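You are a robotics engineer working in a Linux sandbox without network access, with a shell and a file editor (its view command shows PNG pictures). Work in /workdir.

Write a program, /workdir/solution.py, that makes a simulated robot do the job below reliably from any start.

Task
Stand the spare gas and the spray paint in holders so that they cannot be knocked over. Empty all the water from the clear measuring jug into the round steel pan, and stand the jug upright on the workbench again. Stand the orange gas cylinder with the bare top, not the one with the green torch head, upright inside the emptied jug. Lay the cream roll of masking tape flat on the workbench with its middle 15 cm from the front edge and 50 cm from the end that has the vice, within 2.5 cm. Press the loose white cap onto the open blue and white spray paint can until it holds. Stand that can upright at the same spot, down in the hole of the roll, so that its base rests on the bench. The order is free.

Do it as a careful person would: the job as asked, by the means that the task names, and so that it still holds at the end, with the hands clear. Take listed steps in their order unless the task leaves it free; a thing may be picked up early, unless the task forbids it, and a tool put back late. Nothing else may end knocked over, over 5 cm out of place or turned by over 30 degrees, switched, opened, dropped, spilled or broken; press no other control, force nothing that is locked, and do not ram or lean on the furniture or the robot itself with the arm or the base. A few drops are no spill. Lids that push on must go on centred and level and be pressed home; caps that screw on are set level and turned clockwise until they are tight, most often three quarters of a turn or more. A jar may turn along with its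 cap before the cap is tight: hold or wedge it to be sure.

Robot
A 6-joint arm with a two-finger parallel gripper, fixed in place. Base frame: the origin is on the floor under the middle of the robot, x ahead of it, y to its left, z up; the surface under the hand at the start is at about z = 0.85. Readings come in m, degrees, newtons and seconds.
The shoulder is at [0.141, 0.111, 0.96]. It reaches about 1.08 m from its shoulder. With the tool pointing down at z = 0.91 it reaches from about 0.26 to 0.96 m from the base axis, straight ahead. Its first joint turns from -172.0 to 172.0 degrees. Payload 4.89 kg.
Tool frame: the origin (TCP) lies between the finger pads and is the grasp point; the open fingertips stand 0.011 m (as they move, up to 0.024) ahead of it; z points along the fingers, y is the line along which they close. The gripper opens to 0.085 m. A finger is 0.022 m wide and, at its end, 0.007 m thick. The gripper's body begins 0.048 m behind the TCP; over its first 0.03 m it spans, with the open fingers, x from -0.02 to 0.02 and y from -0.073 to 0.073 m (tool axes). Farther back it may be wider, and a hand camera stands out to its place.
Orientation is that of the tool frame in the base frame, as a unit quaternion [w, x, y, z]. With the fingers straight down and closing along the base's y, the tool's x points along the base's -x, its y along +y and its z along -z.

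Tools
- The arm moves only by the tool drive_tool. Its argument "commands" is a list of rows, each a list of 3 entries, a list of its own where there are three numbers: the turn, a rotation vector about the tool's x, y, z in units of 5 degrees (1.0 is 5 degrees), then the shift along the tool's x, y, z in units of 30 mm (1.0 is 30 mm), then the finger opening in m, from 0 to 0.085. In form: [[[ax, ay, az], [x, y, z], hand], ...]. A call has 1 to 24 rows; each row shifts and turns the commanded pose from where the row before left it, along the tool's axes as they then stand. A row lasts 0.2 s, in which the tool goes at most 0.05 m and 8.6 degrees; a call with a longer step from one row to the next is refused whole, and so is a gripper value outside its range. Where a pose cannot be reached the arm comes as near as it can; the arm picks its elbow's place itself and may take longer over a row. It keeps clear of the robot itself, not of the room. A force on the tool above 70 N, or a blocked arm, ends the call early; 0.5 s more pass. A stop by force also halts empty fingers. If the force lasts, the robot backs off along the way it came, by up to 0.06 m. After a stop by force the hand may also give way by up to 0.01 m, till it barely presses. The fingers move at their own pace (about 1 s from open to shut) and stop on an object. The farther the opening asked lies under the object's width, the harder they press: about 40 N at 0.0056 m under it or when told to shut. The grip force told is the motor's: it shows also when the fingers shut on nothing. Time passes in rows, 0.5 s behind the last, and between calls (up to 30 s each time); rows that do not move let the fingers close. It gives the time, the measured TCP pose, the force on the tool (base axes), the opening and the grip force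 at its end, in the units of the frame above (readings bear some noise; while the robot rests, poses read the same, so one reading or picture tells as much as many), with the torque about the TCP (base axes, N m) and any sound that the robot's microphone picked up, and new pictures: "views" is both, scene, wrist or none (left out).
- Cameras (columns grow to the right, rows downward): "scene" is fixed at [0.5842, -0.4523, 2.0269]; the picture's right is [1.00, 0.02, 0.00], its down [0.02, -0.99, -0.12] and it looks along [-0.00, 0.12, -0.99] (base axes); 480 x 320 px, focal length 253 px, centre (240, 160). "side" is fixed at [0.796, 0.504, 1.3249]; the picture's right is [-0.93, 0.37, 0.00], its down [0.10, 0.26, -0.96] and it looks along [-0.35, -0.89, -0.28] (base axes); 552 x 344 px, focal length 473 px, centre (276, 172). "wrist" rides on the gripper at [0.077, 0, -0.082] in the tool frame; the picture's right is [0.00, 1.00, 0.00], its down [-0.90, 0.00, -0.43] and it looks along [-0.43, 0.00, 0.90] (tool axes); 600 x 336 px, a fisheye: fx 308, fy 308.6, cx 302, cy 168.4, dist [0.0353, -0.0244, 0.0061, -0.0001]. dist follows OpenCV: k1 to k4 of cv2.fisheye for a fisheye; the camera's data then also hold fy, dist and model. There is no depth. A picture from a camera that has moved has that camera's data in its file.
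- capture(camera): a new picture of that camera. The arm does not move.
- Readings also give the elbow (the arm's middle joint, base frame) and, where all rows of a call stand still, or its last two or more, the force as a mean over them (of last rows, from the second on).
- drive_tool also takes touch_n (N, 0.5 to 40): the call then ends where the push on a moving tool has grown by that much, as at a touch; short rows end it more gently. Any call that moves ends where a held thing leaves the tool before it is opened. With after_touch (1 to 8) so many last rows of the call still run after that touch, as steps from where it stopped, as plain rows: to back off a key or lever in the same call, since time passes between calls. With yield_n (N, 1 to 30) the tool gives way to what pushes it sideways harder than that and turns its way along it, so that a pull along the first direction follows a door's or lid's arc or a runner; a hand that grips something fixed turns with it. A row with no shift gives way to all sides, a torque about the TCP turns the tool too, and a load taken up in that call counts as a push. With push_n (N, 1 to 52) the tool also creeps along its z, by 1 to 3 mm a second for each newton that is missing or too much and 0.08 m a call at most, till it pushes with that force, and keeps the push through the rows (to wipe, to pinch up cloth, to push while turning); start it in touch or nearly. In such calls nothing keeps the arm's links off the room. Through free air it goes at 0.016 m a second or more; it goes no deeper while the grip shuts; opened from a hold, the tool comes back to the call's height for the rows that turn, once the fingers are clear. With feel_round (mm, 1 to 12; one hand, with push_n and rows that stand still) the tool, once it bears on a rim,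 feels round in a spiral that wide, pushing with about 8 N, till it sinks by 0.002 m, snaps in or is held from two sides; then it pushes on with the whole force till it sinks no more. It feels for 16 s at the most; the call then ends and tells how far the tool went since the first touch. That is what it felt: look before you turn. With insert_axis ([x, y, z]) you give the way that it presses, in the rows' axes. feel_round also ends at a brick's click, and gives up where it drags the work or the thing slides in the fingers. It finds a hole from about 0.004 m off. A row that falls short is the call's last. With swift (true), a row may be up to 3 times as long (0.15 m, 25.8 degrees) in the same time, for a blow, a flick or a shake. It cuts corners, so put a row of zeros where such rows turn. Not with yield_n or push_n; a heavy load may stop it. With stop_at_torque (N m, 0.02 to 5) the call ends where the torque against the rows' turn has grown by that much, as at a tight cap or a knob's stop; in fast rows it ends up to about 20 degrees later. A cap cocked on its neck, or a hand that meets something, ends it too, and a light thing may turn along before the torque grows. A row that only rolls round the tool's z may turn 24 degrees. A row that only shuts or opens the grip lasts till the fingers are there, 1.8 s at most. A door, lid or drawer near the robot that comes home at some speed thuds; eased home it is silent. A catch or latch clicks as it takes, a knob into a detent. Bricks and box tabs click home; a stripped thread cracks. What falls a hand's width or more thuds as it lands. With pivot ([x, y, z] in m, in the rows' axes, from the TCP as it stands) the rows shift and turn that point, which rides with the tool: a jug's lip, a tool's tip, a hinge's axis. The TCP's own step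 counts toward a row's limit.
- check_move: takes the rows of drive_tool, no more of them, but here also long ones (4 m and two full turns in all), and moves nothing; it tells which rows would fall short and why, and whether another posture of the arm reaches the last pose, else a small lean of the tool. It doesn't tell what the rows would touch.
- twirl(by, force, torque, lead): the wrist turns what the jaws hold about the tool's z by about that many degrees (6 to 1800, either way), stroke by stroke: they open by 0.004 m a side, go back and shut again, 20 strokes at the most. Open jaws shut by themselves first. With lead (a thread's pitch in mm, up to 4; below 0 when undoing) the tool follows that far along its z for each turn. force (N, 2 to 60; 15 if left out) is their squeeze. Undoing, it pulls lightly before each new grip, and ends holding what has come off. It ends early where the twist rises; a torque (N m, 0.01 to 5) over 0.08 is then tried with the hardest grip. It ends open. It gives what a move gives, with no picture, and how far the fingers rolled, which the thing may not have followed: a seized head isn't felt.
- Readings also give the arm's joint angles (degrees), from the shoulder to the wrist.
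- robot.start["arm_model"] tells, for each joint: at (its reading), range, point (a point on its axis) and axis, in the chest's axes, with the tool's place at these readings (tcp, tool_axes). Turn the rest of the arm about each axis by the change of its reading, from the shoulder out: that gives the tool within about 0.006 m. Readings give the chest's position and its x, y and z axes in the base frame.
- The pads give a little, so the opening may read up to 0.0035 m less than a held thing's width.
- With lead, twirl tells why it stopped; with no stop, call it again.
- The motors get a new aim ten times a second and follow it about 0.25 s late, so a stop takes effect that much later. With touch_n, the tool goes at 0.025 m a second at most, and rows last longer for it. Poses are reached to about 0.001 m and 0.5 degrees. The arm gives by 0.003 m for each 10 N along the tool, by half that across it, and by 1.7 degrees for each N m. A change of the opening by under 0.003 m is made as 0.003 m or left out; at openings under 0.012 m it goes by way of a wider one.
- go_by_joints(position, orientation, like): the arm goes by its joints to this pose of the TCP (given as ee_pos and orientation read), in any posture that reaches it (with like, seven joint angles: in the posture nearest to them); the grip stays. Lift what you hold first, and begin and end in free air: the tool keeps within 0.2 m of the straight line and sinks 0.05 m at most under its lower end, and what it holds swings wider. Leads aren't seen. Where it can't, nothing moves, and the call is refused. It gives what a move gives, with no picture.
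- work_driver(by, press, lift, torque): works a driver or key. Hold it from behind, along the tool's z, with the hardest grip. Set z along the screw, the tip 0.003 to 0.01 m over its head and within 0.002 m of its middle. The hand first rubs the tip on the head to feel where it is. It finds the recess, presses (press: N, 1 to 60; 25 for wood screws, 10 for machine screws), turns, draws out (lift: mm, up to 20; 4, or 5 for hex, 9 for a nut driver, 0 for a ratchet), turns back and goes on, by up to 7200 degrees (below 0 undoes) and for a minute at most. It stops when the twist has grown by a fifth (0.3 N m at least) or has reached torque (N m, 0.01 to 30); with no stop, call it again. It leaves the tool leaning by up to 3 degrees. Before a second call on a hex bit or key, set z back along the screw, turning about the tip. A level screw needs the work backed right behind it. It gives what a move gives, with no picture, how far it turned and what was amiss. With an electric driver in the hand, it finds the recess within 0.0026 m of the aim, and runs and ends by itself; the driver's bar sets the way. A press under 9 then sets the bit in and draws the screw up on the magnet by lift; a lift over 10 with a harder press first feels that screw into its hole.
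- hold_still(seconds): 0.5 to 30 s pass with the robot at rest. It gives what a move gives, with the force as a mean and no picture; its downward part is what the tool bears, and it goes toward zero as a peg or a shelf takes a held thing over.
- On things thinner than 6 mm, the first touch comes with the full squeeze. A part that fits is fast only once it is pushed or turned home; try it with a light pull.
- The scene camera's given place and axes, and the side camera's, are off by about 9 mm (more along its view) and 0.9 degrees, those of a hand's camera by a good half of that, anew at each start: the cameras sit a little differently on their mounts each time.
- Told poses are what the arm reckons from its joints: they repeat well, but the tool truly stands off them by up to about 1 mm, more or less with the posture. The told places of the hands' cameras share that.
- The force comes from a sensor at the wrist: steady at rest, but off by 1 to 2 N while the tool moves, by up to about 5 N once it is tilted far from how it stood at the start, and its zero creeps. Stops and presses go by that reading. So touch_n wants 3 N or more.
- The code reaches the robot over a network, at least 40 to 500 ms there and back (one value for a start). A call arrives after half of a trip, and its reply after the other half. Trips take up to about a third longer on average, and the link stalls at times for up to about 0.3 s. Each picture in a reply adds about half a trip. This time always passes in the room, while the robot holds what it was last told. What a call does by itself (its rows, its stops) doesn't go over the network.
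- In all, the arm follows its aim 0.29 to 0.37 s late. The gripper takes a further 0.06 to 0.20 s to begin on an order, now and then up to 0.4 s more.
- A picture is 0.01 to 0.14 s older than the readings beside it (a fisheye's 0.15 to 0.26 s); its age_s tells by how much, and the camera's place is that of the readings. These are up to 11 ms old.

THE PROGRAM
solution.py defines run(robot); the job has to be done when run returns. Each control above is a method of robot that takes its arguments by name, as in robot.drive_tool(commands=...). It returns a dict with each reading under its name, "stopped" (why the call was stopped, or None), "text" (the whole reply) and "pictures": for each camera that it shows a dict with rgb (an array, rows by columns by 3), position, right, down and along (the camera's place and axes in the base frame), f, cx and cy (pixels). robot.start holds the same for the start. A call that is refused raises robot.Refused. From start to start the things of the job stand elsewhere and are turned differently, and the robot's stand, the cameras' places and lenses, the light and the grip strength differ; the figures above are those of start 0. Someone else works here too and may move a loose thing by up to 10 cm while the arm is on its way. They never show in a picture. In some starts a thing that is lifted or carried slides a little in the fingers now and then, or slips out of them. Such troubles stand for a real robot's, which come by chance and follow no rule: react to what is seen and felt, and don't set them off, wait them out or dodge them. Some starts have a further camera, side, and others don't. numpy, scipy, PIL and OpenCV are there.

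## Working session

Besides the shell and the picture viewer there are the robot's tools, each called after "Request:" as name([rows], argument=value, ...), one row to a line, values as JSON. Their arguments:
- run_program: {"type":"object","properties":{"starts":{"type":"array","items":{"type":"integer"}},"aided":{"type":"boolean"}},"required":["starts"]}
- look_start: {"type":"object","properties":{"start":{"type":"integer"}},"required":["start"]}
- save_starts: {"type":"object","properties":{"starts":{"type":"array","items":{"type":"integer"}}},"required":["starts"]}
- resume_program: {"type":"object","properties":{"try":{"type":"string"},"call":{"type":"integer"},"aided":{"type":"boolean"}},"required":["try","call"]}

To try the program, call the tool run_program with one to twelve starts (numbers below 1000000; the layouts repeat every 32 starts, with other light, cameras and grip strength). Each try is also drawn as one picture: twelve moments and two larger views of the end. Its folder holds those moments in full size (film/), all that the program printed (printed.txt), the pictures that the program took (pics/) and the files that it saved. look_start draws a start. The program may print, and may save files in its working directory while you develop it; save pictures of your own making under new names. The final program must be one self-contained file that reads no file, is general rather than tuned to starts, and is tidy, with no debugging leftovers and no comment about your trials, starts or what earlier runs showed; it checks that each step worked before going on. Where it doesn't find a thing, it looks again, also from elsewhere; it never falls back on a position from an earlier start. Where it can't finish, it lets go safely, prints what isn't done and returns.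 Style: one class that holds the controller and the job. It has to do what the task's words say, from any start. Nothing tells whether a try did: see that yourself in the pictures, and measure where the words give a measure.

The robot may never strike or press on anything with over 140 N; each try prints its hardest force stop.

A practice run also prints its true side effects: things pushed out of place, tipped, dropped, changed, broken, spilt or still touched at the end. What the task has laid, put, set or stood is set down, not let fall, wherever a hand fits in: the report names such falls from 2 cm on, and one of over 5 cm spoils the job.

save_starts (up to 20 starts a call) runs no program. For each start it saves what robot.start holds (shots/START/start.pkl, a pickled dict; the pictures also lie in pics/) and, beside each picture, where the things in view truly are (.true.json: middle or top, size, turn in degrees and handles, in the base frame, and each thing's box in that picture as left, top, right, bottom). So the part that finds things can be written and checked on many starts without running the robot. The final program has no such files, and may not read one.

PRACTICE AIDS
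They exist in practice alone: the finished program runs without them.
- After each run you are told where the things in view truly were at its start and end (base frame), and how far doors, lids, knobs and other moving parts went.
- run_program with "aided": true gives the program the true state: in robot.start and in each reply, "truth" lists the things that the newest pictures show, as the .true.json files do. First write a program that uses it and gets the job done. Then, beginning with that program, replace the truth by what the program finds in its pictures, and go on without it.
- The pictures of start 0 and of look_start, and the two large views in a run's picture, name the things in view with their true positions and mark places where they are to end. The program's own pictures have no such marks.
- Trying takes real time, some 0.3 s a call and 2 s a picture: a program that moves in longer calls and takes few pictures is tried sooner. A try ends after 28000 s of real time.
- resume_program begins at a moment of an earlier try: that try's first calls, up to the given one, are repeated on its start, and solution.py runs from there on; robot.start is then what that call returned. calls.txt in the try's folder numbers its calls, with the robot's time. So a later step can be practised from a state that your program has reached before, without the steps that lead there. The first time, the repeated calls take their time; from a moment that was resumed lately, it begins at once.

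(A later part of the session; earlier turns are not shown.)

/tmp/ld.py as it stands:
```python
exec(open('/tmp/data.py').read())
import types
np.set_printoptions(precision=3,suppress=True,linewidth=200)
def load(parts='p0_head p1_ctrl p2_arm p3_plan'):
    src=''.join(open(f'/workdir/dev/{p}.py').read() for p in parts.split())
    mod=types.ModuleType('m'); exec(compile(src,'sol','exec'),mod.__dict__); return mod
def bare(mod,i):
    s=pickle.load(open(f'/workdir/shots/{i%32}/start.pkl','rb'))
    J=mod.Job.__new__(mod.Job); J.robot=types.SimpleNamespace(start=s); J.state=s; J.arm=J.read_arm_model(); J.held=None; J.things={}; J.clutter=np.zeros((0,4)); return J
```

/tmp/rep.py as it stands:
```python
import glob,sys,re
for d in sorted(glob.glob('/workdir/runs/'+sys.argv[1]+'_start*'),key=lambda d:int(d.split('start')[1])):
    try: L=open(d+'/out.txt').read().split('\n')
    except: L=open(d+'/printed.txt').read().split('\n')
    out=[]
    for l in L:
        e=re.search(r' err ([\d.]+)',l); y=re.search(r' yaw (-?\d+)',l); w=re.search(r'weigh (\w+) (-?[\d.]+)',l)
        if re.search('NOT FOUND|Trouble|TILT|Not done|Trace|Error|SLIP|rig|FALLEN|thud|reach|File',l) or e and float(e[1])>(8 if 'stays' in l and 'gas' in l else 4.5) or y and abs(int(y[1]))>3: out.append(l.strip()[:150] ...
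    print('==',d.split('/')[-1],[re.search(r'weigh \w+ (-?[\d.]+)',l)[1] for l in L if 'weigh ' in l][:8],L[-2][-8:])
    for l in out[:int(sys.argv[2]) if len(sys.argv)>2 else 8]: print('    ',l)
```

```bash
cd /workdir && python3 /tmp/rep.py 017 16 | grep -v "slipped out" | cut -c1-125
```

```text
== 017_start96 ['6.6', '4.2', '-1.2', '4.5']  cpu 107
     SLIP(made) gas 257.0 [ 0.762 -0.177  0.886] 90 az-radial -76
     [18] 266.3 locate gas [0.7617, -0.0398, 0.8865] e1.17 c0.63 FALLEN90 err 0.7 TILT 90
     [20] 280.2 locate gas [0.7628, -0.0409, 0.8865] e1.50 c0.77 FALLEN90 err 1.0 TILT 90
     SLIP(made) can 504.8 [ 0.483 -0.407  0.883] 90 az-radial 151
     [33] 511.3 locate can [0.4831, -0.4912, 0.883] e0.93 c0.88 FALLEN90 err 4.4 TILT 90
     [35] 522.4 locate can [0.4835, -0.4919, 0.883] e1.09 c0.73 FALLEN90 err 3.6 TILT 90
     SLIP(made) cap 650.8 [ 0.241 -0.504  0.883] 90 az-radial 26
     rig: can't lay cap
     [43] 656.8 locate cap [0.2275, -0.4844, 0.883] e1.21 c0.59 FALLEN90 err 0.5 TILT 90
     [45] 667.5 locate cap [0.2279, -0.4837, 0.883] e1.61 c0.85 FALLEN90 err 0.3 TILT 90
== 017_start98 ['6.1', '5.2', '0.0']  cpu 117
     SLIP(made) gas 301.8 [ 0.757 -0.077  0.886] 90 az-radial 89
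     [20] 311.6 locate gas [0.6901, -0.1969, 0.8865] e1.01 c0.58 FALLEN90 err 1.0 TILT 90
     [22] 323.1 locate gas [0.6902, -0.1956, 0.8865] e1.40 c0.78 FALLEN90 err 1.4 TILT 90
     SLIP(made) can 549.4 [ 0.491 -0.44   0.883] 90 az-radial 33
     [35] 555.2 locate can [0.4216, -0.398, 0.883] e0.98 c0.76 FALLEN90 err 9.4 TILT 90
     [37] 566.4 locate can [0.4146, -0.3941, 0.883] e1.22 c0.87 FALLEN90 err 1.4 TILT 90
     SLIP(made) cap 701.5 [ 0.277 -0.609  0.883] 90 az-radial 23
     rig: can't lay cap
     [45] 711.3 locate cap [0.2622, -0.5907, 0.883] e1.21 c0.61 FALLEN90 err 0.2 TILT 90
     [47] 722.5 locate cap [0.2622, -0.5903, 0.883] e1.65 c0.81 FALLEN90 err 0.6 TILT 90
     767.5 ["out of reach, approached as far as the arm can: row 6 (row 6: the arm would meet the robot's body; short by 0.00
     Trouble: the arm fell short of a pose
     768.9 ["out of reach, approached as far as the arm can: row 2 (row 2: the arm would meet the robot's body; short by 0.00
== 017_start99 ['6.8', '6.5', '1.6']  cpu 125
     Trouble: no free way for the arm
     SLIP(made) can 424.7 [ 0.553 -0.399  0.883] 90 az-radial 25
     [33] 430.3 locate can [0.4836, -0.3597, 0.883] e0.94 c0.88 FALLEN90 err 10.1 TILT 90
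     [35] 440.6 locate can [0.4767, -0.3552, 0.883] e1.22 c0.86 FALLEN90 err 2.2 TILT 90
     SLIP(made) cap 566.2 [ 0.323 -0.565  0.883] 90 az-radial 49
     [43] 576.2 locate cap [0.3003, -0.5548, 0.883] e1.27 c0.69 FALLEN90 err 1.4 TILT 90
     [45] 586.5 locate cap [0.3003, -0.5548, 0.883] e1.77 c0.87 FALLEN90 err 1.4 TILT 90
     Trouble: no free way for the arm
     [47] 600.0 locate/press_cap cap [0.3003, -0.5548, 0.883] e1.77 c0.87 FALLEN90 err 1.4 TILT 90
     Trouble: no free way for the arm
     [49] 614.6 locate cap [0.3003, -0.5548, 0.883] e1.76 c0.86 FALLEN90 err 1.4 TILT 90
     Trouble: no free way for the arm
     [51] 628.9 locate/press_cap cap [0.3003, -0.5548, 0.883] e1.75 c0.88 FALLEN90 err 1.4 TILT 90
     Trouble: no free way for the arm
== 017_start100 ['6.6', '6.5', '1.4', '4.4']  cpu 332
     SLIP jug 173.0 [ 0.663 -0.235  1.039] ['follow', 'travel', 'carry', 'stand_jug', 'empty_jug', 'attempt']
     173.0 ['heard: thud'] [0.7, -0.2, -0.7]
     [16] 189.5 locate jug NOT FOUND
     [22] 219.7 look_round/locate jug NOT FOUND
     [28] 252.8 look_round/locate jug NOT FOUND
     [34] 283.8 look_round/locate jug NOT FOUND
     Trouble: can't find the jug standing on the bench
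     [41] 325.3 look_round/locate/empty_jug jug NOT FOUND
     [47] 358.5 look_round/locate/empty_jug jug NOT FOUND
     [53] 389.4 look_round/locate/empty_jug jug NOT FOUND
     Trouble: can't find the jug standing on the bench
     [60] 430.7 look_round/locate/empty_jug jug NOT FOUND
     [66] 463.6 look_round/locate/empty_jug jug NOT FOUND
     [72] 494.4 look_round/locate/empty_jug jug NOT FOUND
     Trouble: can't find the jug standing on the bench
== 017_start102 ['6.6', '6.4', '2.3']  cpu 213
     SLIP(made) gas 268.8 [ 0.777 -0.186  0.886] 90 az-radial -75
     [20] 278.2 locate gas [0.7739, -0.2851, 0.8865] e0.97 c0.39 FALLEN90 err 39.9 TILT 90
     [22] 289.1 locate gas [0.7738, -0.0485, 0.8865] e1.37 c0.71 FALLEN90 err 0.5 TILT 90
     [24] 303.9 locate gas [0.7738, -0.0485, 0.8865] e1.38 c0.74 FALLEN90 err 0.5 TILT 90
     SLIP(made) can 532.0 [ 0.456 -0.605  0.883] 90 az-radial -59
     [40] 541.1 locate can [0.4936, -0.537, 0.883] e1.00 c0.65 FALLEN90 err 12.7 TILT 90
     [42] 553.4 locate can [0.4976, -0.5314, 0.883] e1.11 c0.42 FALLEN90 err 5.8 TILT 90
     SLIP(made) cap 683.0 [ 0.278 -0.538  0.883] 90 az-radial 22
     [50] 692.9 locate cap [0.2606, -0.5208, 0.883] e1.22 c0.67 FALLEN90 err 0.1 TILT 90
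     [52] 703.2 locate cap [0.2603, -0.5206, 0.883] e1.61 c0.84 FALLEN90 err 0.3 TILT 90
     Trouble: no room to stand the fallen cap up again
     [54] 718.5 locate/press_cap cap [0.2599, -0.5206, 0.883] e1.59 c0.79 FALLEN90 err 0.5 TILT 90
     Trouble: no room to stand the fallen cap up again
== 017_start103 ['6.9', '6.3', '1.7', '3.7'] 3 cpu 98
     SLIP(made) gas 291.1 [0.809 0.014 0.886] 90 az-radial 110
     [20] 301.2 locate gas [0.807, -0.1235, 0.8865] e1.22 c0.74 FALLEN90 err 0.5 TILT 90
     [22] 315.3 locate gas [0.8074, -0.1224, 0.8865] e1.57 c0.80 FALLEN90 err 0.7 TILT 90
     SLIP(made) can 534.8 [ 0.538 -0.329  0.883] 90 az-radial -110
     [35] 544.1 locate can [0.6155, -0.2831, 0.883] e1.07 c0.86 FALLEN90 err 3.5 TILT 90
     [37] 555.2 locate can [0.6154, -0.283, 0.883] e1.14 c0.52 FALLEN90 err 3.5 TILT 90
     SLIP can 581.5 [ 0.631 -0.275  0.88 ] ['follow', 'raise_up', 'locate', '<lambda>', 'attempt', 'recover']
     [38] 588.8 locate/stand_can can [0.6311, -0.276, 0.883] e1.10 c0.89 FALLEN90 err 3.5 TILT 90
     [40] 600.1 locate/stand_can can [0.631, -0.2759, 0.883] e1.12 c0.47 FALLEN90 err 3.6 TILT 90
     721.5 ["out of reach, approached as far as the arm can: row 4 (row 4: the arm would meet the robot's body; short by 0.00
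     Trouble: the arm fell short of a pose
     722.7 ["out of reach, approached as far as the arm can: row 1 (row 1: the arm would meet the robot's body; short by 0.00
     Trouble: the arm fell short of a pose
== 017_start105 ['6.1', '5.9', '1.1', '4.2']  cpu 134
     SLIP(made) gas 236.7 [ 0.851 -0.079  0.886] 90 az-radial 115
     [18] 246.8 locate gas [0.8489, 0.0196, 0.8865] e1.03 c0.42 FALLEN90 err 40.4 TILT 90
     [20] 262.3 locate gas [0.8472, -0.2174, 0.8865] e1.52 c0.75 FALLEN90 err 1.5 TILT 90
     [22] 281.1 locate gas [0.8472, -0.2174, 0.8865] e1.48 c0.78 FALLEN90 err 1.5 TILT 90
     SLIP(made) can 499.8 [ 0.607 -0.506  0.883] 90 az-radial -104
     [35] 509.2 locate can [0.6887, -0.4653, 0.883] e1.04 c0.77 FALLEN90 err 4.1 TILT 90
     [37] 522.8 locate can [0.6879, -0.4661, 0.883] e1.21 c0.45 FALLEN90 err 5.2 TILT 90
     SLIP can 605.3 [ 0.586 -0.476  0.898] ['follow', 'travel', 'carry', 'stand_can', 'attempt', 'run']
     SLIP(made) cap 692.1 [ 0.312 -0.575  0.883] 90 az-radial 19
     [49] 698.5 locate cap [0.2966, -0.5552, 0.883] e1.28 c0.59 FALLEN90 err 1.4 TILT 90
     [51] 709.4 locate cap [0.2966, -0.5552, 0.883] e1.67 c0.78 FALLEN90 err 1.4 TILT 90
== 017_start107 ['6.6', '6.7', '2.3', '0.7']  cpu 189
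     rig: can't lay gas
     SLIP(made) can 342.9 [ 0.568 -0.439  0.883] 90 az-radial -9
     [26] 346.5 locate can [0.5237, -0.3717, 0.883] e0.85 c0.86 FALLEN90 err 8.6 TILT 90
     [28] 356.7 locate can [0.5221, -0.366, 0.883] e1.21 c0.58 FALLEN90 err 3.2 TILT 90
     Trouble: no room to stand the fallen can up again
     [30] 370.2 locate/stand_can can [0.5217, -0.3663, 0.883] e1.22 c0.62 FALLEN90 err 3.0 TILT 90
     Trouble: no room to stand the fallen can up again
     [32] 382.3 locate can [0.5221, -0.3663, 0.883] e1.19 c0.58 FALLEN90 err 3.3 TILT 90
     Trouble: no room to stand the fallen can up again
     [34] 396.5 locate/stand_can can [0.5221, -0.3662, 0.883] e1.21 c0.60 FALLEN90 err 3.3 TILT 90
     Trouble: no room to stand the fallen can up again
     [36] 410.7 locate can [0.5221, -0.3665, 0.883] e1.21 c0.57 FALLEN90 err 3.4 TILT 90
     Trouble: no room to stand the fallen can up again
     [38] 423.4 locate/stand_can can [0.522, -0.3664, 0.883] e1.20 c0.60 FALLEN90 err 3.3 TILT 90
     Trouble: no room to stand the fallen can up again
```

```bash
cd /workdir; ls; wc -l dev/*; cat dev/build.sh; cat /tmp/ed.py; cat /tmp/rep.py; cat /tmp/h.py
```

```text
bak
dev
pics
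runs
shots
solution.py
start0
v
    58 dev/base0.py
     6 dev/build.sh
    60 dev/cam.py
    20 dev/e1.py
    32 dev/e2.py
    26 dev/e3.py
    30 dev/e4.py
   221 dev/p0_head.py
   109 dev/p1_ctrl.py
   174 dev/p2_arm.py
    85 dev/p3_plan.py
   146 dev/p4_eyes.py
    93 dev/p4_truth.py
   231 dev/p5_find.py
   352 dev/p6_job.py
    57 dev/p9_dev.py
    29 dev/p9_drop.py
    39 dev/p9_lay.py
    23 dev/simworld.py
  1791 total
#!/bin/sh
# build.sh dev | final
cd /workdir/dev
cat p0_head.py p1_ctrl.py p2_arm.py p3_plan.py p4_eyes.py p5_find.py p6_job.py > ../solution.py
[ "$1" = dev ] && cat p9_dev.py >> ../solution.py
python3 -c "import ast;ast.parse(open('/workdir/solution.py').read())"; wc -l ../solution.py
def sub(p,a,b):
    p='/workdir/dev/'+p; s=open(p).read(); assert s.count(a)==1,(p,a,s.count(a)); open(p,'w').write(s.replace(a,b))
def between(p,a,b,new):
    p='/workdir/dev/'+p; s=open(p).read(); i=s.index(a); j=s.index(b,i) if b else len(s); open(p,'w').write(s[:i]+new+s[j:])
import glob,sys,re
for d in sorted(glob.glob('/workdir/runs/'+sys.argv[1]+'_start*'),key=lambda d:int(d.split('start')[1])):
    try: L=open(d+'/out.txt').read().split('\n')
    except: L=open(d+'/printed.txt').read().split('\n')
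    out=[]
    for l in L:
        e=re.search(r' err ([\d.]+)',l); y=re.search(r' yaw (-?\d+)',l); w=re.search(r'weigh (\w+) (-?[\d.]+)',l)
        if re.search('NOT FOUND|Trouble|TILT|Not done|Trace|Error|SLIP|rig|FALLEN|thud|reach|File',l) or e and float(e[1])>(8 if 'stays' in l and 'gas' in l else 4.5) or y and abs(int(y[1]))>3: out.append(l.strip()[:150])
    print('==',d.split('/')[-1],[re.search(r'weigh \w+ (-?[\d.]+)',l)[1] for l in L if 'weigh ' in l][:8],L[-2][-8:])
    for l in out[:int(sys.argv[2]) if len(sys.argv)>2 else 8]: print('    ',l)
exec(open('/tmp/ld.py').read())
import time
from scipy.spatial.transform import Rotation
m=load('p0_head p1_ctrl p2_arm p3_plan p4_eyes p5_find p6_job')
def runs(pat):
    for p in pat.split(','):
        for d in sorted(glob.glob('/workdir/runs/'+p+'*/log.pkl')): yield d.split('/')[-2],pickle.load(open(d,'rb'))
def job(n,e):
    s=pickle.load(open(f"/workdir/shots/{int(n.split('start')[1])%32}/start.pkl",'rb'))
    J=m.Job(types.SimpleNamespace(start=s)); 
    for k in 'mount wood front bench clutter'.split(): setattr(J,k,e[k])
    J.things=dict(e['things']); J.emptied=e['emptied']; return J
def view(J,e):
    q=Rotation.from_matrix(e['T'][:3,:3]).as_quat()
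    J.state=dict(ee_pos=e['T'][:3,3],orientation=[q[3],*q[:3]],opening=e['opening']); J.held=e['held']; J.grip=e['grip']; J.aimed=e['T']
    v=J.make_view(e['pic']); v.rgb=e['pic']['rgb']; return v
def tframe(e,name):
    t=e['truth'][INV[name]]; return m.pose(tpos(e,name),m.turn('z',t['yaw']+180 if name=='jug' else 0))
def surveyed(n,L):
    J=job(n,L[8]); V=[view(J,e) for e in L[2:8]]; return J,V
MO=pickle.load(open('/tmp/mounts.pkl','rb'))
def old_surveyed(n,L):
    e=L[0]; b=e['truth']['workbench top']; u=m.heading(b['yaw']+180.); v=m.heading(b['yaw']+90.)
    B=np.eye(4); B[:3,0]=u;B[:3,1]=v;B[:3,3]=np.array(b['top'])-0.9*u-0.4*v
    d=dict(mount=MO[n],wood={},front=None,bench=B,clutter=np.zeros((0,4)),things={},emptied=False)
    J=job(n,d); F=B.copy(); F[:3,0]=np.cross(F[:3,1],[0,0,1]); F[:3,3]+=F[:3,0]*((J.arm.base-F[:3,3])@F[:3,0]); J.front=F
    E=[e for e in L if e['tag']=='survey']
    V=[view(J,dict(e,grip=None)) for e in E]
    P=m.apply(J.front,m.grid(np.arange(-.4,.6,.011),np.arange(.05,.7,.011)).reshape(-1,3))
    for oh in (True,False):
        J.wood[oh]=np.median(np.concatenate([m.sample(v.tone,m.project(v,P))[m.sample(v.seen,m.project(v,P))>.99] for v in V if v.on_hand==oh]),0)
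    return J,[v for v in V if v.on_hand],E[-1]
def surveys(pat):
    for n,L in runs(pat):
        if n[:3]<='011': J,V,e=old_surveyed(n,L)
        else: J,V=surveyed(n,L); e=L[7]
        yield n,J,V,e,L
def centres(J):
    cs=m.apply(J.front,m.grid(np.arange(-1,1,.01),np.arange(.03,.78,.01)).reshape(-1,3)); return cs[m.norm(cs[:,:2]-J.arm.base[:2])<1.2]
```

```bash
cd /workdir; cat dev/p0_head.py dev/p1_ctrl.py
```

```text
"""Workbench job: empty the jug and stand the gas cylinder in it; lay the tape, stand the capped can in it.

Lengths are in metres and angles in degrees. Poses are 4 x 4 matrices in the base frame. Heights of
things are counted from the bench top.
"""
import collections
import itertools
import math
from types import SimpleNamespace

import cv2
import numpy as np
from scipy.optimize import least_squares
from scipy.spatial.transform import Rotation

BENCH_Z = 0.85
BENCH_LENGTH, BENCH_DEPTH = 1.8, 0.8
SPOT = (0.50, 0.15)             # the roll's place: from the vice end, from the front edge
OPEN = 0.085
UP = np.array([0.0, 0.0, 1.0])

# Outer radius and height of each thing.
SIZE = {"gas": (0.0365, 0.276), "can": (0.033, 0.179), "cap": (0.033, 0.051),
        "tape": (0.056, 0.025), "pan": (0.116, 0.100), "jug": (0.059, 0.145)}
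HANDLE = 0.095                  # from the jug's axis to its handle bar; the jug's x points to the spout
LIP = np.array([0.071, 0.0, 0.145])
CAP_SEAT = 0.1475               # height of the cap's lower edge when it is home
CLUTTER_HEIGHT = 0.125
JUG_WEIGHT, CAN_WEIGHT = 1.5, 4.5       # newtons
ON_SPOT, IN_JUG = 0.012, 0.025  # how far the roll may be from its place, the cylinder from the jug's axis
TRIES = 5                       # for each part of the job

# How things look. PATCHES, for each tilt at which a thing may rest: rings of radius and height that
# show a colour (weight > 0) or don't. PROFILE: radius and height along the outline. RIMS: circles
# that show as edges from above.
GREY, PALE, ORANGE, GREEN, BLUE, WOOD = range(6)
PATCHES = {
    ("gas", 0): [(0.022, 0.222, ORANGE, 0.6), (0.022, 0.19, ORANGE, 0.4), (0.05, 0.24, ORANGE, -0.4),
                 (0.01, 0.3, GREEN, -2.0)],
    ("gas", 90): [(0.015, 0.225, ORANGE, 0.5), (0.015, 0.195, ORANGE, 0.3), (0.015, 0.018, ORANGE, 0.3),
                  (0.015, 0.11, WOOD, -0.5), (0.004, 0.27, ORANGE, -0.3), (0.015, -0.025, ORANGE, -0.3),
                  (0.01, 0.3, GREEN, -2.0)],
    ("can", 0): [(0.004, 0.179, PALE, 0.5), (0.013, 0.165, GREY, 0.3), (0.026, 0.15, GREY, 0.3),
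                 (0.026, 0.15, PALE, -0.4), (0.043, 0.15, GREY, -0.4)],
    ("can", 90): [(0.015, 0.01, BLUE, 0.6), (0.015, 0.07, GREY, 0.2), (0.015, 0.125, PALE, 0.3),
                  (0.015, -0.025, BLUE, -0.4), (0.015, 0.2, GREY, -0.3)],
    ("cap", 0): [(0.012, 0.051, PALE, 0.3), (0.026, 0.051, PALE, 0.4), (0.02, 0.051, GREY, 0.3),
                 (0.045, 0.045, PALE, -0.9)],
    ("cap", 90): [(0.015, 0.04, PALE, 0.4), (0.015, 0.015, PALE, 0.3), (0.02, 0.026, GREY, 0.3),
                  (0.02, 0.07, PALE, -0.4), (0.02, -0.02, PALE, -0.4)],
    ("cap", 180): [(0.02, 0.0, GREY, 0.9), (0.02, 0.0, PALE, -0.6), (0.045, 0.01, GREY, -0.7)],
    ("tape", 0): [(0.047, 0.025, PALE, 1.0), (0.027, 0.025, PALE, -0.5), (0.068, 0.02, PALE, -0.5)],
    ("pan", 0): [(0.04, 0.1, GREY, 0.3), (0.08, 0.1, GREY, 0.3), (0.106, 0.1, GREY, 0.4), (0.128, 0.1, GREY, -0.7)],
    ("jug", 0): [(0.02, 0.02, GREY, 0.4), (0.04, 0.02, GREY, 0.6), (0.075, 0.02, GREY, -0.8)]}
PROFILE = {"gas": [(0.0365, 0.0), (0.0365, 0.222), (0.0345, 0.234), (0.029, 0.245), (0.02, 0.253), (0.012, 0.257)],
           "can": [(0.033, 0.0), (0.033, 0.145), (0.027, 0.156), (0.016, 0.165)],
           "cap": [(0.033, 0.0), (0.033, 0.047), (0.03, 0.051)]}
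RIMS = {"gas": [(0.012, 0.276)], "can": [(0.033, 0.145), (0.016, 0.165)], "cap": [(0.0315, 0.05)],
        "tape": [(0.056, 0.025), (0.038, 0.025)], "pan": [(0.115, 0.1)], "jug": [(0.0485, 0.003)]}
CLEAR_EDGES = {"pan": 0.5, "gas": 0.6, "tape": 0.7, "cap": 0.8, "jug": 0.33, "can": 0.48}   # least score of a find
MAY_TOUCH = {"gas": ("jug",), "jug": ("gas",), "can": ("tape",), "tape": ("can", "cap"), "cap": ("can", "tape"), "pan": ()}

# Where a fallen thing is gripped, as it would stand: the height, and leans of the tool.
RAISING = {"gas": (0.21, (52.0, 62.0)), "can": (0.13, (35.0, 45.0, 58.0)), "cap": (0.026, (35.0, 45.0, 58.0))}

# Views over the bench: along the front edge from the robot, inward, distance, slant, turn.
ROUND = [(-0.48, 0.24, 0.52, 10, 0), (-0.25, 0.44, 0.55, 20, -50), (0.0, 0.17, 0.5, 5, 0),
         (0.05, 0.5, 0.55, 22, 0), (0.3, 0.44, 0.55, 20, 50), (0.45, 0.17, 0.5, 5, 0)]


def turn(axis, degrees):
    """Rotation matrices about a base axis, for one angle or an array of them."""
    angle = np.radians(np.asarray(degrees, float))
    vectors = angle.reshape(-1, 1) * np.eye(3)["xyz".index(axis)]
    return Rotation.from_rotvec(vectors).as_matrix().reshape(angle.shape + (3, 3))


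def pose(position, rotation=np.eye(3)):
    position, rotation = np.asarray(position, float), np.asarray(rotation, float)
    out = np.zeros(np.broadcast_shapes(position.shape[:-1], rotation.shape[:-2]) + (4, 4))
    out[..., :3, :3], out[..., :3, 3], out[..., 3, 3] = rotation, position, 1.0
    return out


def shifted(poses, offset):
    return pose(poses[..., :3, 3] + offset, poses[..., :3, :3])


def upright(frame, height=0.0):
    """The frame of a thing that stands plumb under this one, at a height above the bench."""
    return pose([frame[0, 3], frame[1, 3], BENCH_Z + height], turn("z", bearing(frame[:3, 0])))


def tilt(frame):
    """0 for a thing that stands, 90 for one that lies, 180 for one that is upside down."""
    return 90 * round(1.0 - frame[2, 2])


def middle(name, frame):
    return frame[:3, 3] + SIZE[name][1] / 2 * frame[:3, 2]


def resting(name, points, angle):
    """The frames of a thing that rests at a tilt with its middle over one of the points (n, 3)."""
    radius, height = SIZE[name]
    turns = turn("z", np.arange(0.0, 360.0, 15.0) if angle == 90 else [0.0]) @ turn("y", angle)
    middles = points[:, None] + (radius if angle == 90 else height / 2) * UP
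    return pose(middles - height / 2 * turns[:, :, 2], turns).reshape(-1, 4, 4)


def backed(poses, distance):
    """Tool poses drawn back along the fingers."""
    return shifted(poses, -distance * poses[..., :3, 2])


def aim(azimuth, lean=0.0):
    """Tool orientation that leans from straight down toward an azimuth, the camera on the near side."""
    return turn("z", azimuth) @ turn("y", -np.asarray(lean, float)) @ np.diag([-1.0, 1.0, -1.0])


def heading(degrees):
    angle = np.radians(degrees)
    return np.stack([np.cos(angle), np.sin(angle), np.zeros_like(angle)], -1)


def bearing(vector):
    vector = np.asarray(vector)
    return np.degrees(np.arctan2(vector[..., 1], vector[..., 0]))


def wrap(degrees):
    return (degrees + 180.0) % 360.0 - 180.0


def norm(vectors):
    return np.linalg.norm(vectors, axis=-1)


def dot(a, b):
    return np.sum(a * b, axis=-1)


def apply(poses, points):
    """Points (n, 3) carried by poses (..., 4, 4), as (..., n, 3)."""
    return np.asarray(points) @ np.swapaxes(poses[..., :3, :3], -1, -2) + poses[..., None, :3, 3]


def circle(radius, height, count):
    return radius * heading(np.arange(count) * 360.0 / count) + height * UP


def between(a, b, shares):
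    """Poses on the straight way from a to b."""
    shares = np.asarray(shares, float)[:, None]
    twist = Rotation.from_matrix(a[:3, :3].T @ b[:3, :3]).as_rotvec()
    return pose(a[:3, 3] + shares * (b[:3, 3] - a[:3, 3]), a[:3, :3] @ Rotation.from_rotvec(shares * twist).as_matrix())


def gaps(poses):
    """Distances and angles from each pose of a path to the next."""
    relative = np.swapaxes(poses[:-1, :3, :3], 1, 2) @ poses[1:, :3, :3]
    return norm(np.diff(poses[:, :3, 3], axis=0)), np.degrees(Rotation.from_matrix(relative).magnitude())


def resample(poses, step, degrees, ease=0):
    """A path cut into steps of at most this length and angle, gathering speed over `ease` steps."""
    distance, angle = gaps(poses)
    run = np.r_[0.0, np.cumsum(np.maximum(np.maximum(distance / step, angle / degrees), 1e-9))]
    for count in itertools.count(max(1, math.ceil(run[-1]))):
        index = np.arange(count)
        speed = np.minimum(1.0, (np.minimum(index, index[::-1]) + 1.0) / (ease + 1.0))
        if speed.sum() >= run[-1]:
            break
    place = np.interp(np.cumsum(speed) * run[-1] / speed.sum(), run, np.arange(len(run)))
    first = np.minimum(place.astype(int), len(run) - 2)
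    share = (place - first)[:, None]
    a, b = poses[first], poses[first + 1]
    twist = Rotation.from_matrix(np.swapaxes(a[:, :3, :3], 1, 2) @ b[:, :3, :3]).as_rotvec()
    return pose(a[:, :3, 3] + share * (b[:, :3, 3] - a[:, :3, 3]),
                a[:, :3, :3] @ Rotation.from_rotvec(share * twist).as_matrix())


def ramp(value, zero, one):
    return np.clip((value - zero) / (one - zero), 0.0, 1.0)


def grid(xs, ys):
    """Points of the plane z = 0, as (len(xs), len(ys), 3)."""
    return np.stack(np.meshgrid(xs, ys, [0.0], indexing="ij"), -1)[:, :, 0]


def square(reach, step):
    """Level offsets (n, 3) that fill a square about the origin."""
    line = step * np.arange(-round(reach / step), round(reach / step) + 1)
    return grid(line, line).reshape(-1, 3)


def project(view, points):
    """Where points (..., 3) appear in a view, in pixels."""
    local = (points - view.place[:3, 3]) @ view.place[:3, :3]
    radius = np.hypot(local[..., 0], local[..., 1]) + 1e-9
    angle = np.minimum(np.arctan2(radius, local[..., 2]), 1.5)
    spread = np.tan(angle) if view.lens is None else angle * np.polyval(view.lens, angle ** 2)
    return local[..., :2] * (spread / radius)[..., None] * view.focal + view.centre


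def sample(image, pixels):
    """An image's values at pixels (..., 2); zero outside of it."""
    flat = pixels.reshape(-1, 2).astype(np.float32)
    rows = np.pad(flat, ((0, -len(flat) % 1024), (0, 0))).reshape(-1, 1024, 2)
    values = cv2.remap(image, rows, None, cv2.INTER_LINEAR).reshape(-1, *image.shape[2:])
    return values[:len(flat)].reshape(pixels.shape[:-1] + image.shape[2:])


def spaced(line, count):
    """Points at even distances along a line of points, and the line's direction at each."""
    run = np.r_[0.0, np.cumsum(norm(np.diff(line, axis=0)))]
    ends = np.stack([np.interp(np.linspace(0.0, run[-1], count + 1), run, column) for column in line.T], -1)
    return (ends[1:] + ends[:-1]) / 2, np.diff(ends, axis=0)


class Job:
    """The arm's controller, its eyes, and the job."""

    def __init__(self, robot):
        self.robot = robot
        self.state = robot.start
        self.arm = self.read_arm_model()
        self.aimed = self.measured()        # the commanded tool pose
        self.opening = OPEN                 # the commanded finger opening
        self.mount = np.eye(4)              # the hand's camera as it truly sits, in the frame told for it
        self.grains, self.matches = [], []  # marks on the bench in each view, and those seen twice
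        self.rounds = 0                     # how often it has looked over the whole bench
        self.wood = {}                      # the bench's colour in the hand's camera (True) and the fixed one
        self.front = None                   # frame on the front edge next to the robot: y inward
        self.bench = None                   # frame at the front corner by the vice: x along the front, y inward
        self.things = {}                    # name -> frame at the middle of its foot
        self.clutter = np.zeros((0, 4))     # other bulky things, as posts
        self.litter = np.zeros((0, 3))      # points of the bench that aren't bare
        self.held = None                    # name of the thing in the hand
        self.grip = None                    # the tool's pose in the frame of the held thing
        self.way = None                     # how the last thing was approached
        self.tare = 0.0                     # the load read before it was gripped
        self.missed = []                    # tool poses at which a grip came to nothing
        self.upset = False                  # whether something has gone wrong, so that things may have fallen
        self.emptied = self.capped = False

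    # ------------------------------------------------------------------ moving

    def measured(self):
        w, x, y, z = self.state["orientation"]
        return pose(self.state["ee_pos"], Rotation.from_quat([x, y, z, w]).as_matrix())

    def send(self, poses, touch=None):
        """One call of at most 24 rows. True if it ended at a touch; other stops raise."""
        steps = np.linalg.inv(np.concatenate([[self.aimed], poses[:-1]])) @ poses
        turns = Rotation.from_matrix(steps[:, :3, :3]).as_rotvec(degrees=True) / 5.0
        rows = [[t.tolist(), s.tolist(), float(self.opening)] for t, s in zip(turns, steps[:, :3, 3] / 0.03)]
        self.state = self.robot.drive_tool(commands=rows, **({"touch_n": touch} if touch else {}))
        stopped, short = self.state["stopped"], "out of reach" in self.state["text"]
        self.aimed = self.measured() if stopped or short else poses[-1]
        if stopped and "left the tool" in stopped and self.held:
            name, self.held = self.held, None
            self.things[name] = upright(self.aimed @ np.linalg.inv(self.grip))
            raise RuntimeError(f"the {name} slipped out of the fingers")
        if short or stopped and not (touch and "as much as was asked" in stopped):
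            raise RuntimeError(stopped or "the arm fell short of a pose")
        return bool(stopped)

    def follow(self, path, step=0.04, degrees=8.0, ease=2, touch=None, rest=0):
        """Drive along a path from the commanded pose, easing in and out of each call."""
        path = np.concatenate([[self.aimed], path])
        rows = resample(path, step, degrees)
        calls = math.ceil(len(rows) / (22 - ease - rest))
        for index, part in enumerate(np.array_split(rows, calls)):
            part = resample(np.concatenate([[self.aimed], part]), step * 1.001, degrees * 1.001, ease)
            if index == calls - 1:
                part = np.concatenate([part, np.repeat(part[-1:], rest, axis=0)])
            if self.send(part, touch):
                return True
        return False

    def move(self, target, step=0.02, **options):
        return self.follow(target[None], step, **options)

    def align(self, target):
        """A short, exact move: it starts from the measured pose, so that no drift is carried along."""
        self.aimed = self.measured()
        self.move(target, 0.015, ease=1, rest=2)

    def feel(self, target, force=4.0, expected=0.0):
        """A slow move that ends at a touch. Returns how far short of the target it ended.

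        A touch that comes earlier than expected counts only if a second one follows at the same place.
        """
        short = np.inf
        while self.move(target, 0.004, degrees=2.0, ease=0, touch=force):
            before, short = short, norm(self.aimed[:3, 3] - target[:3, 3])
            if short <= expected or before - short < 0.002:
                return short
        return 0.0

    def fingers(self, opening):
        self.opening = opening
        self.send(self.aimed[None])

    def weigh(self):
        """The downward load on the tool."""
        self.state = self.robot.hold_still(seconds=0.6)
        return -self.state["force"][2]

    def travel(self, target, without=()):
        """Go to a pose over and around all that stands on the bench."""
        load = (self.held, self.grip) if self.held else None
        width = self.state["opening"] if self.held else max(self.opening, self.state["opening"])
        path = self.route(self.aimed, target, width, load, without)
        if path is None:
            raise RuntimeError("no free way for the arm")
        if self.held:
            self.follow(path[1:], 0.012, 4.0, ease=3, rest=2)
        else:
            self.follow(path[1:], 0.045, 7.0, rest=2)

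    def rise(self, height):
        """Go straight up, as far as the arm reaches."""
        poses = shifted(self.aimed, np.linspace(0.0, height, 11)[:, None] * UP)
        reachable = np.logical_and.accumulate(self.posture(poses).slack[1:] > -2.0)
        if height > 0.01 and reachable.any():
            self.move(poses[1:][reachable][-1], 0.015 if self.held else 0.03, rest=1)
```

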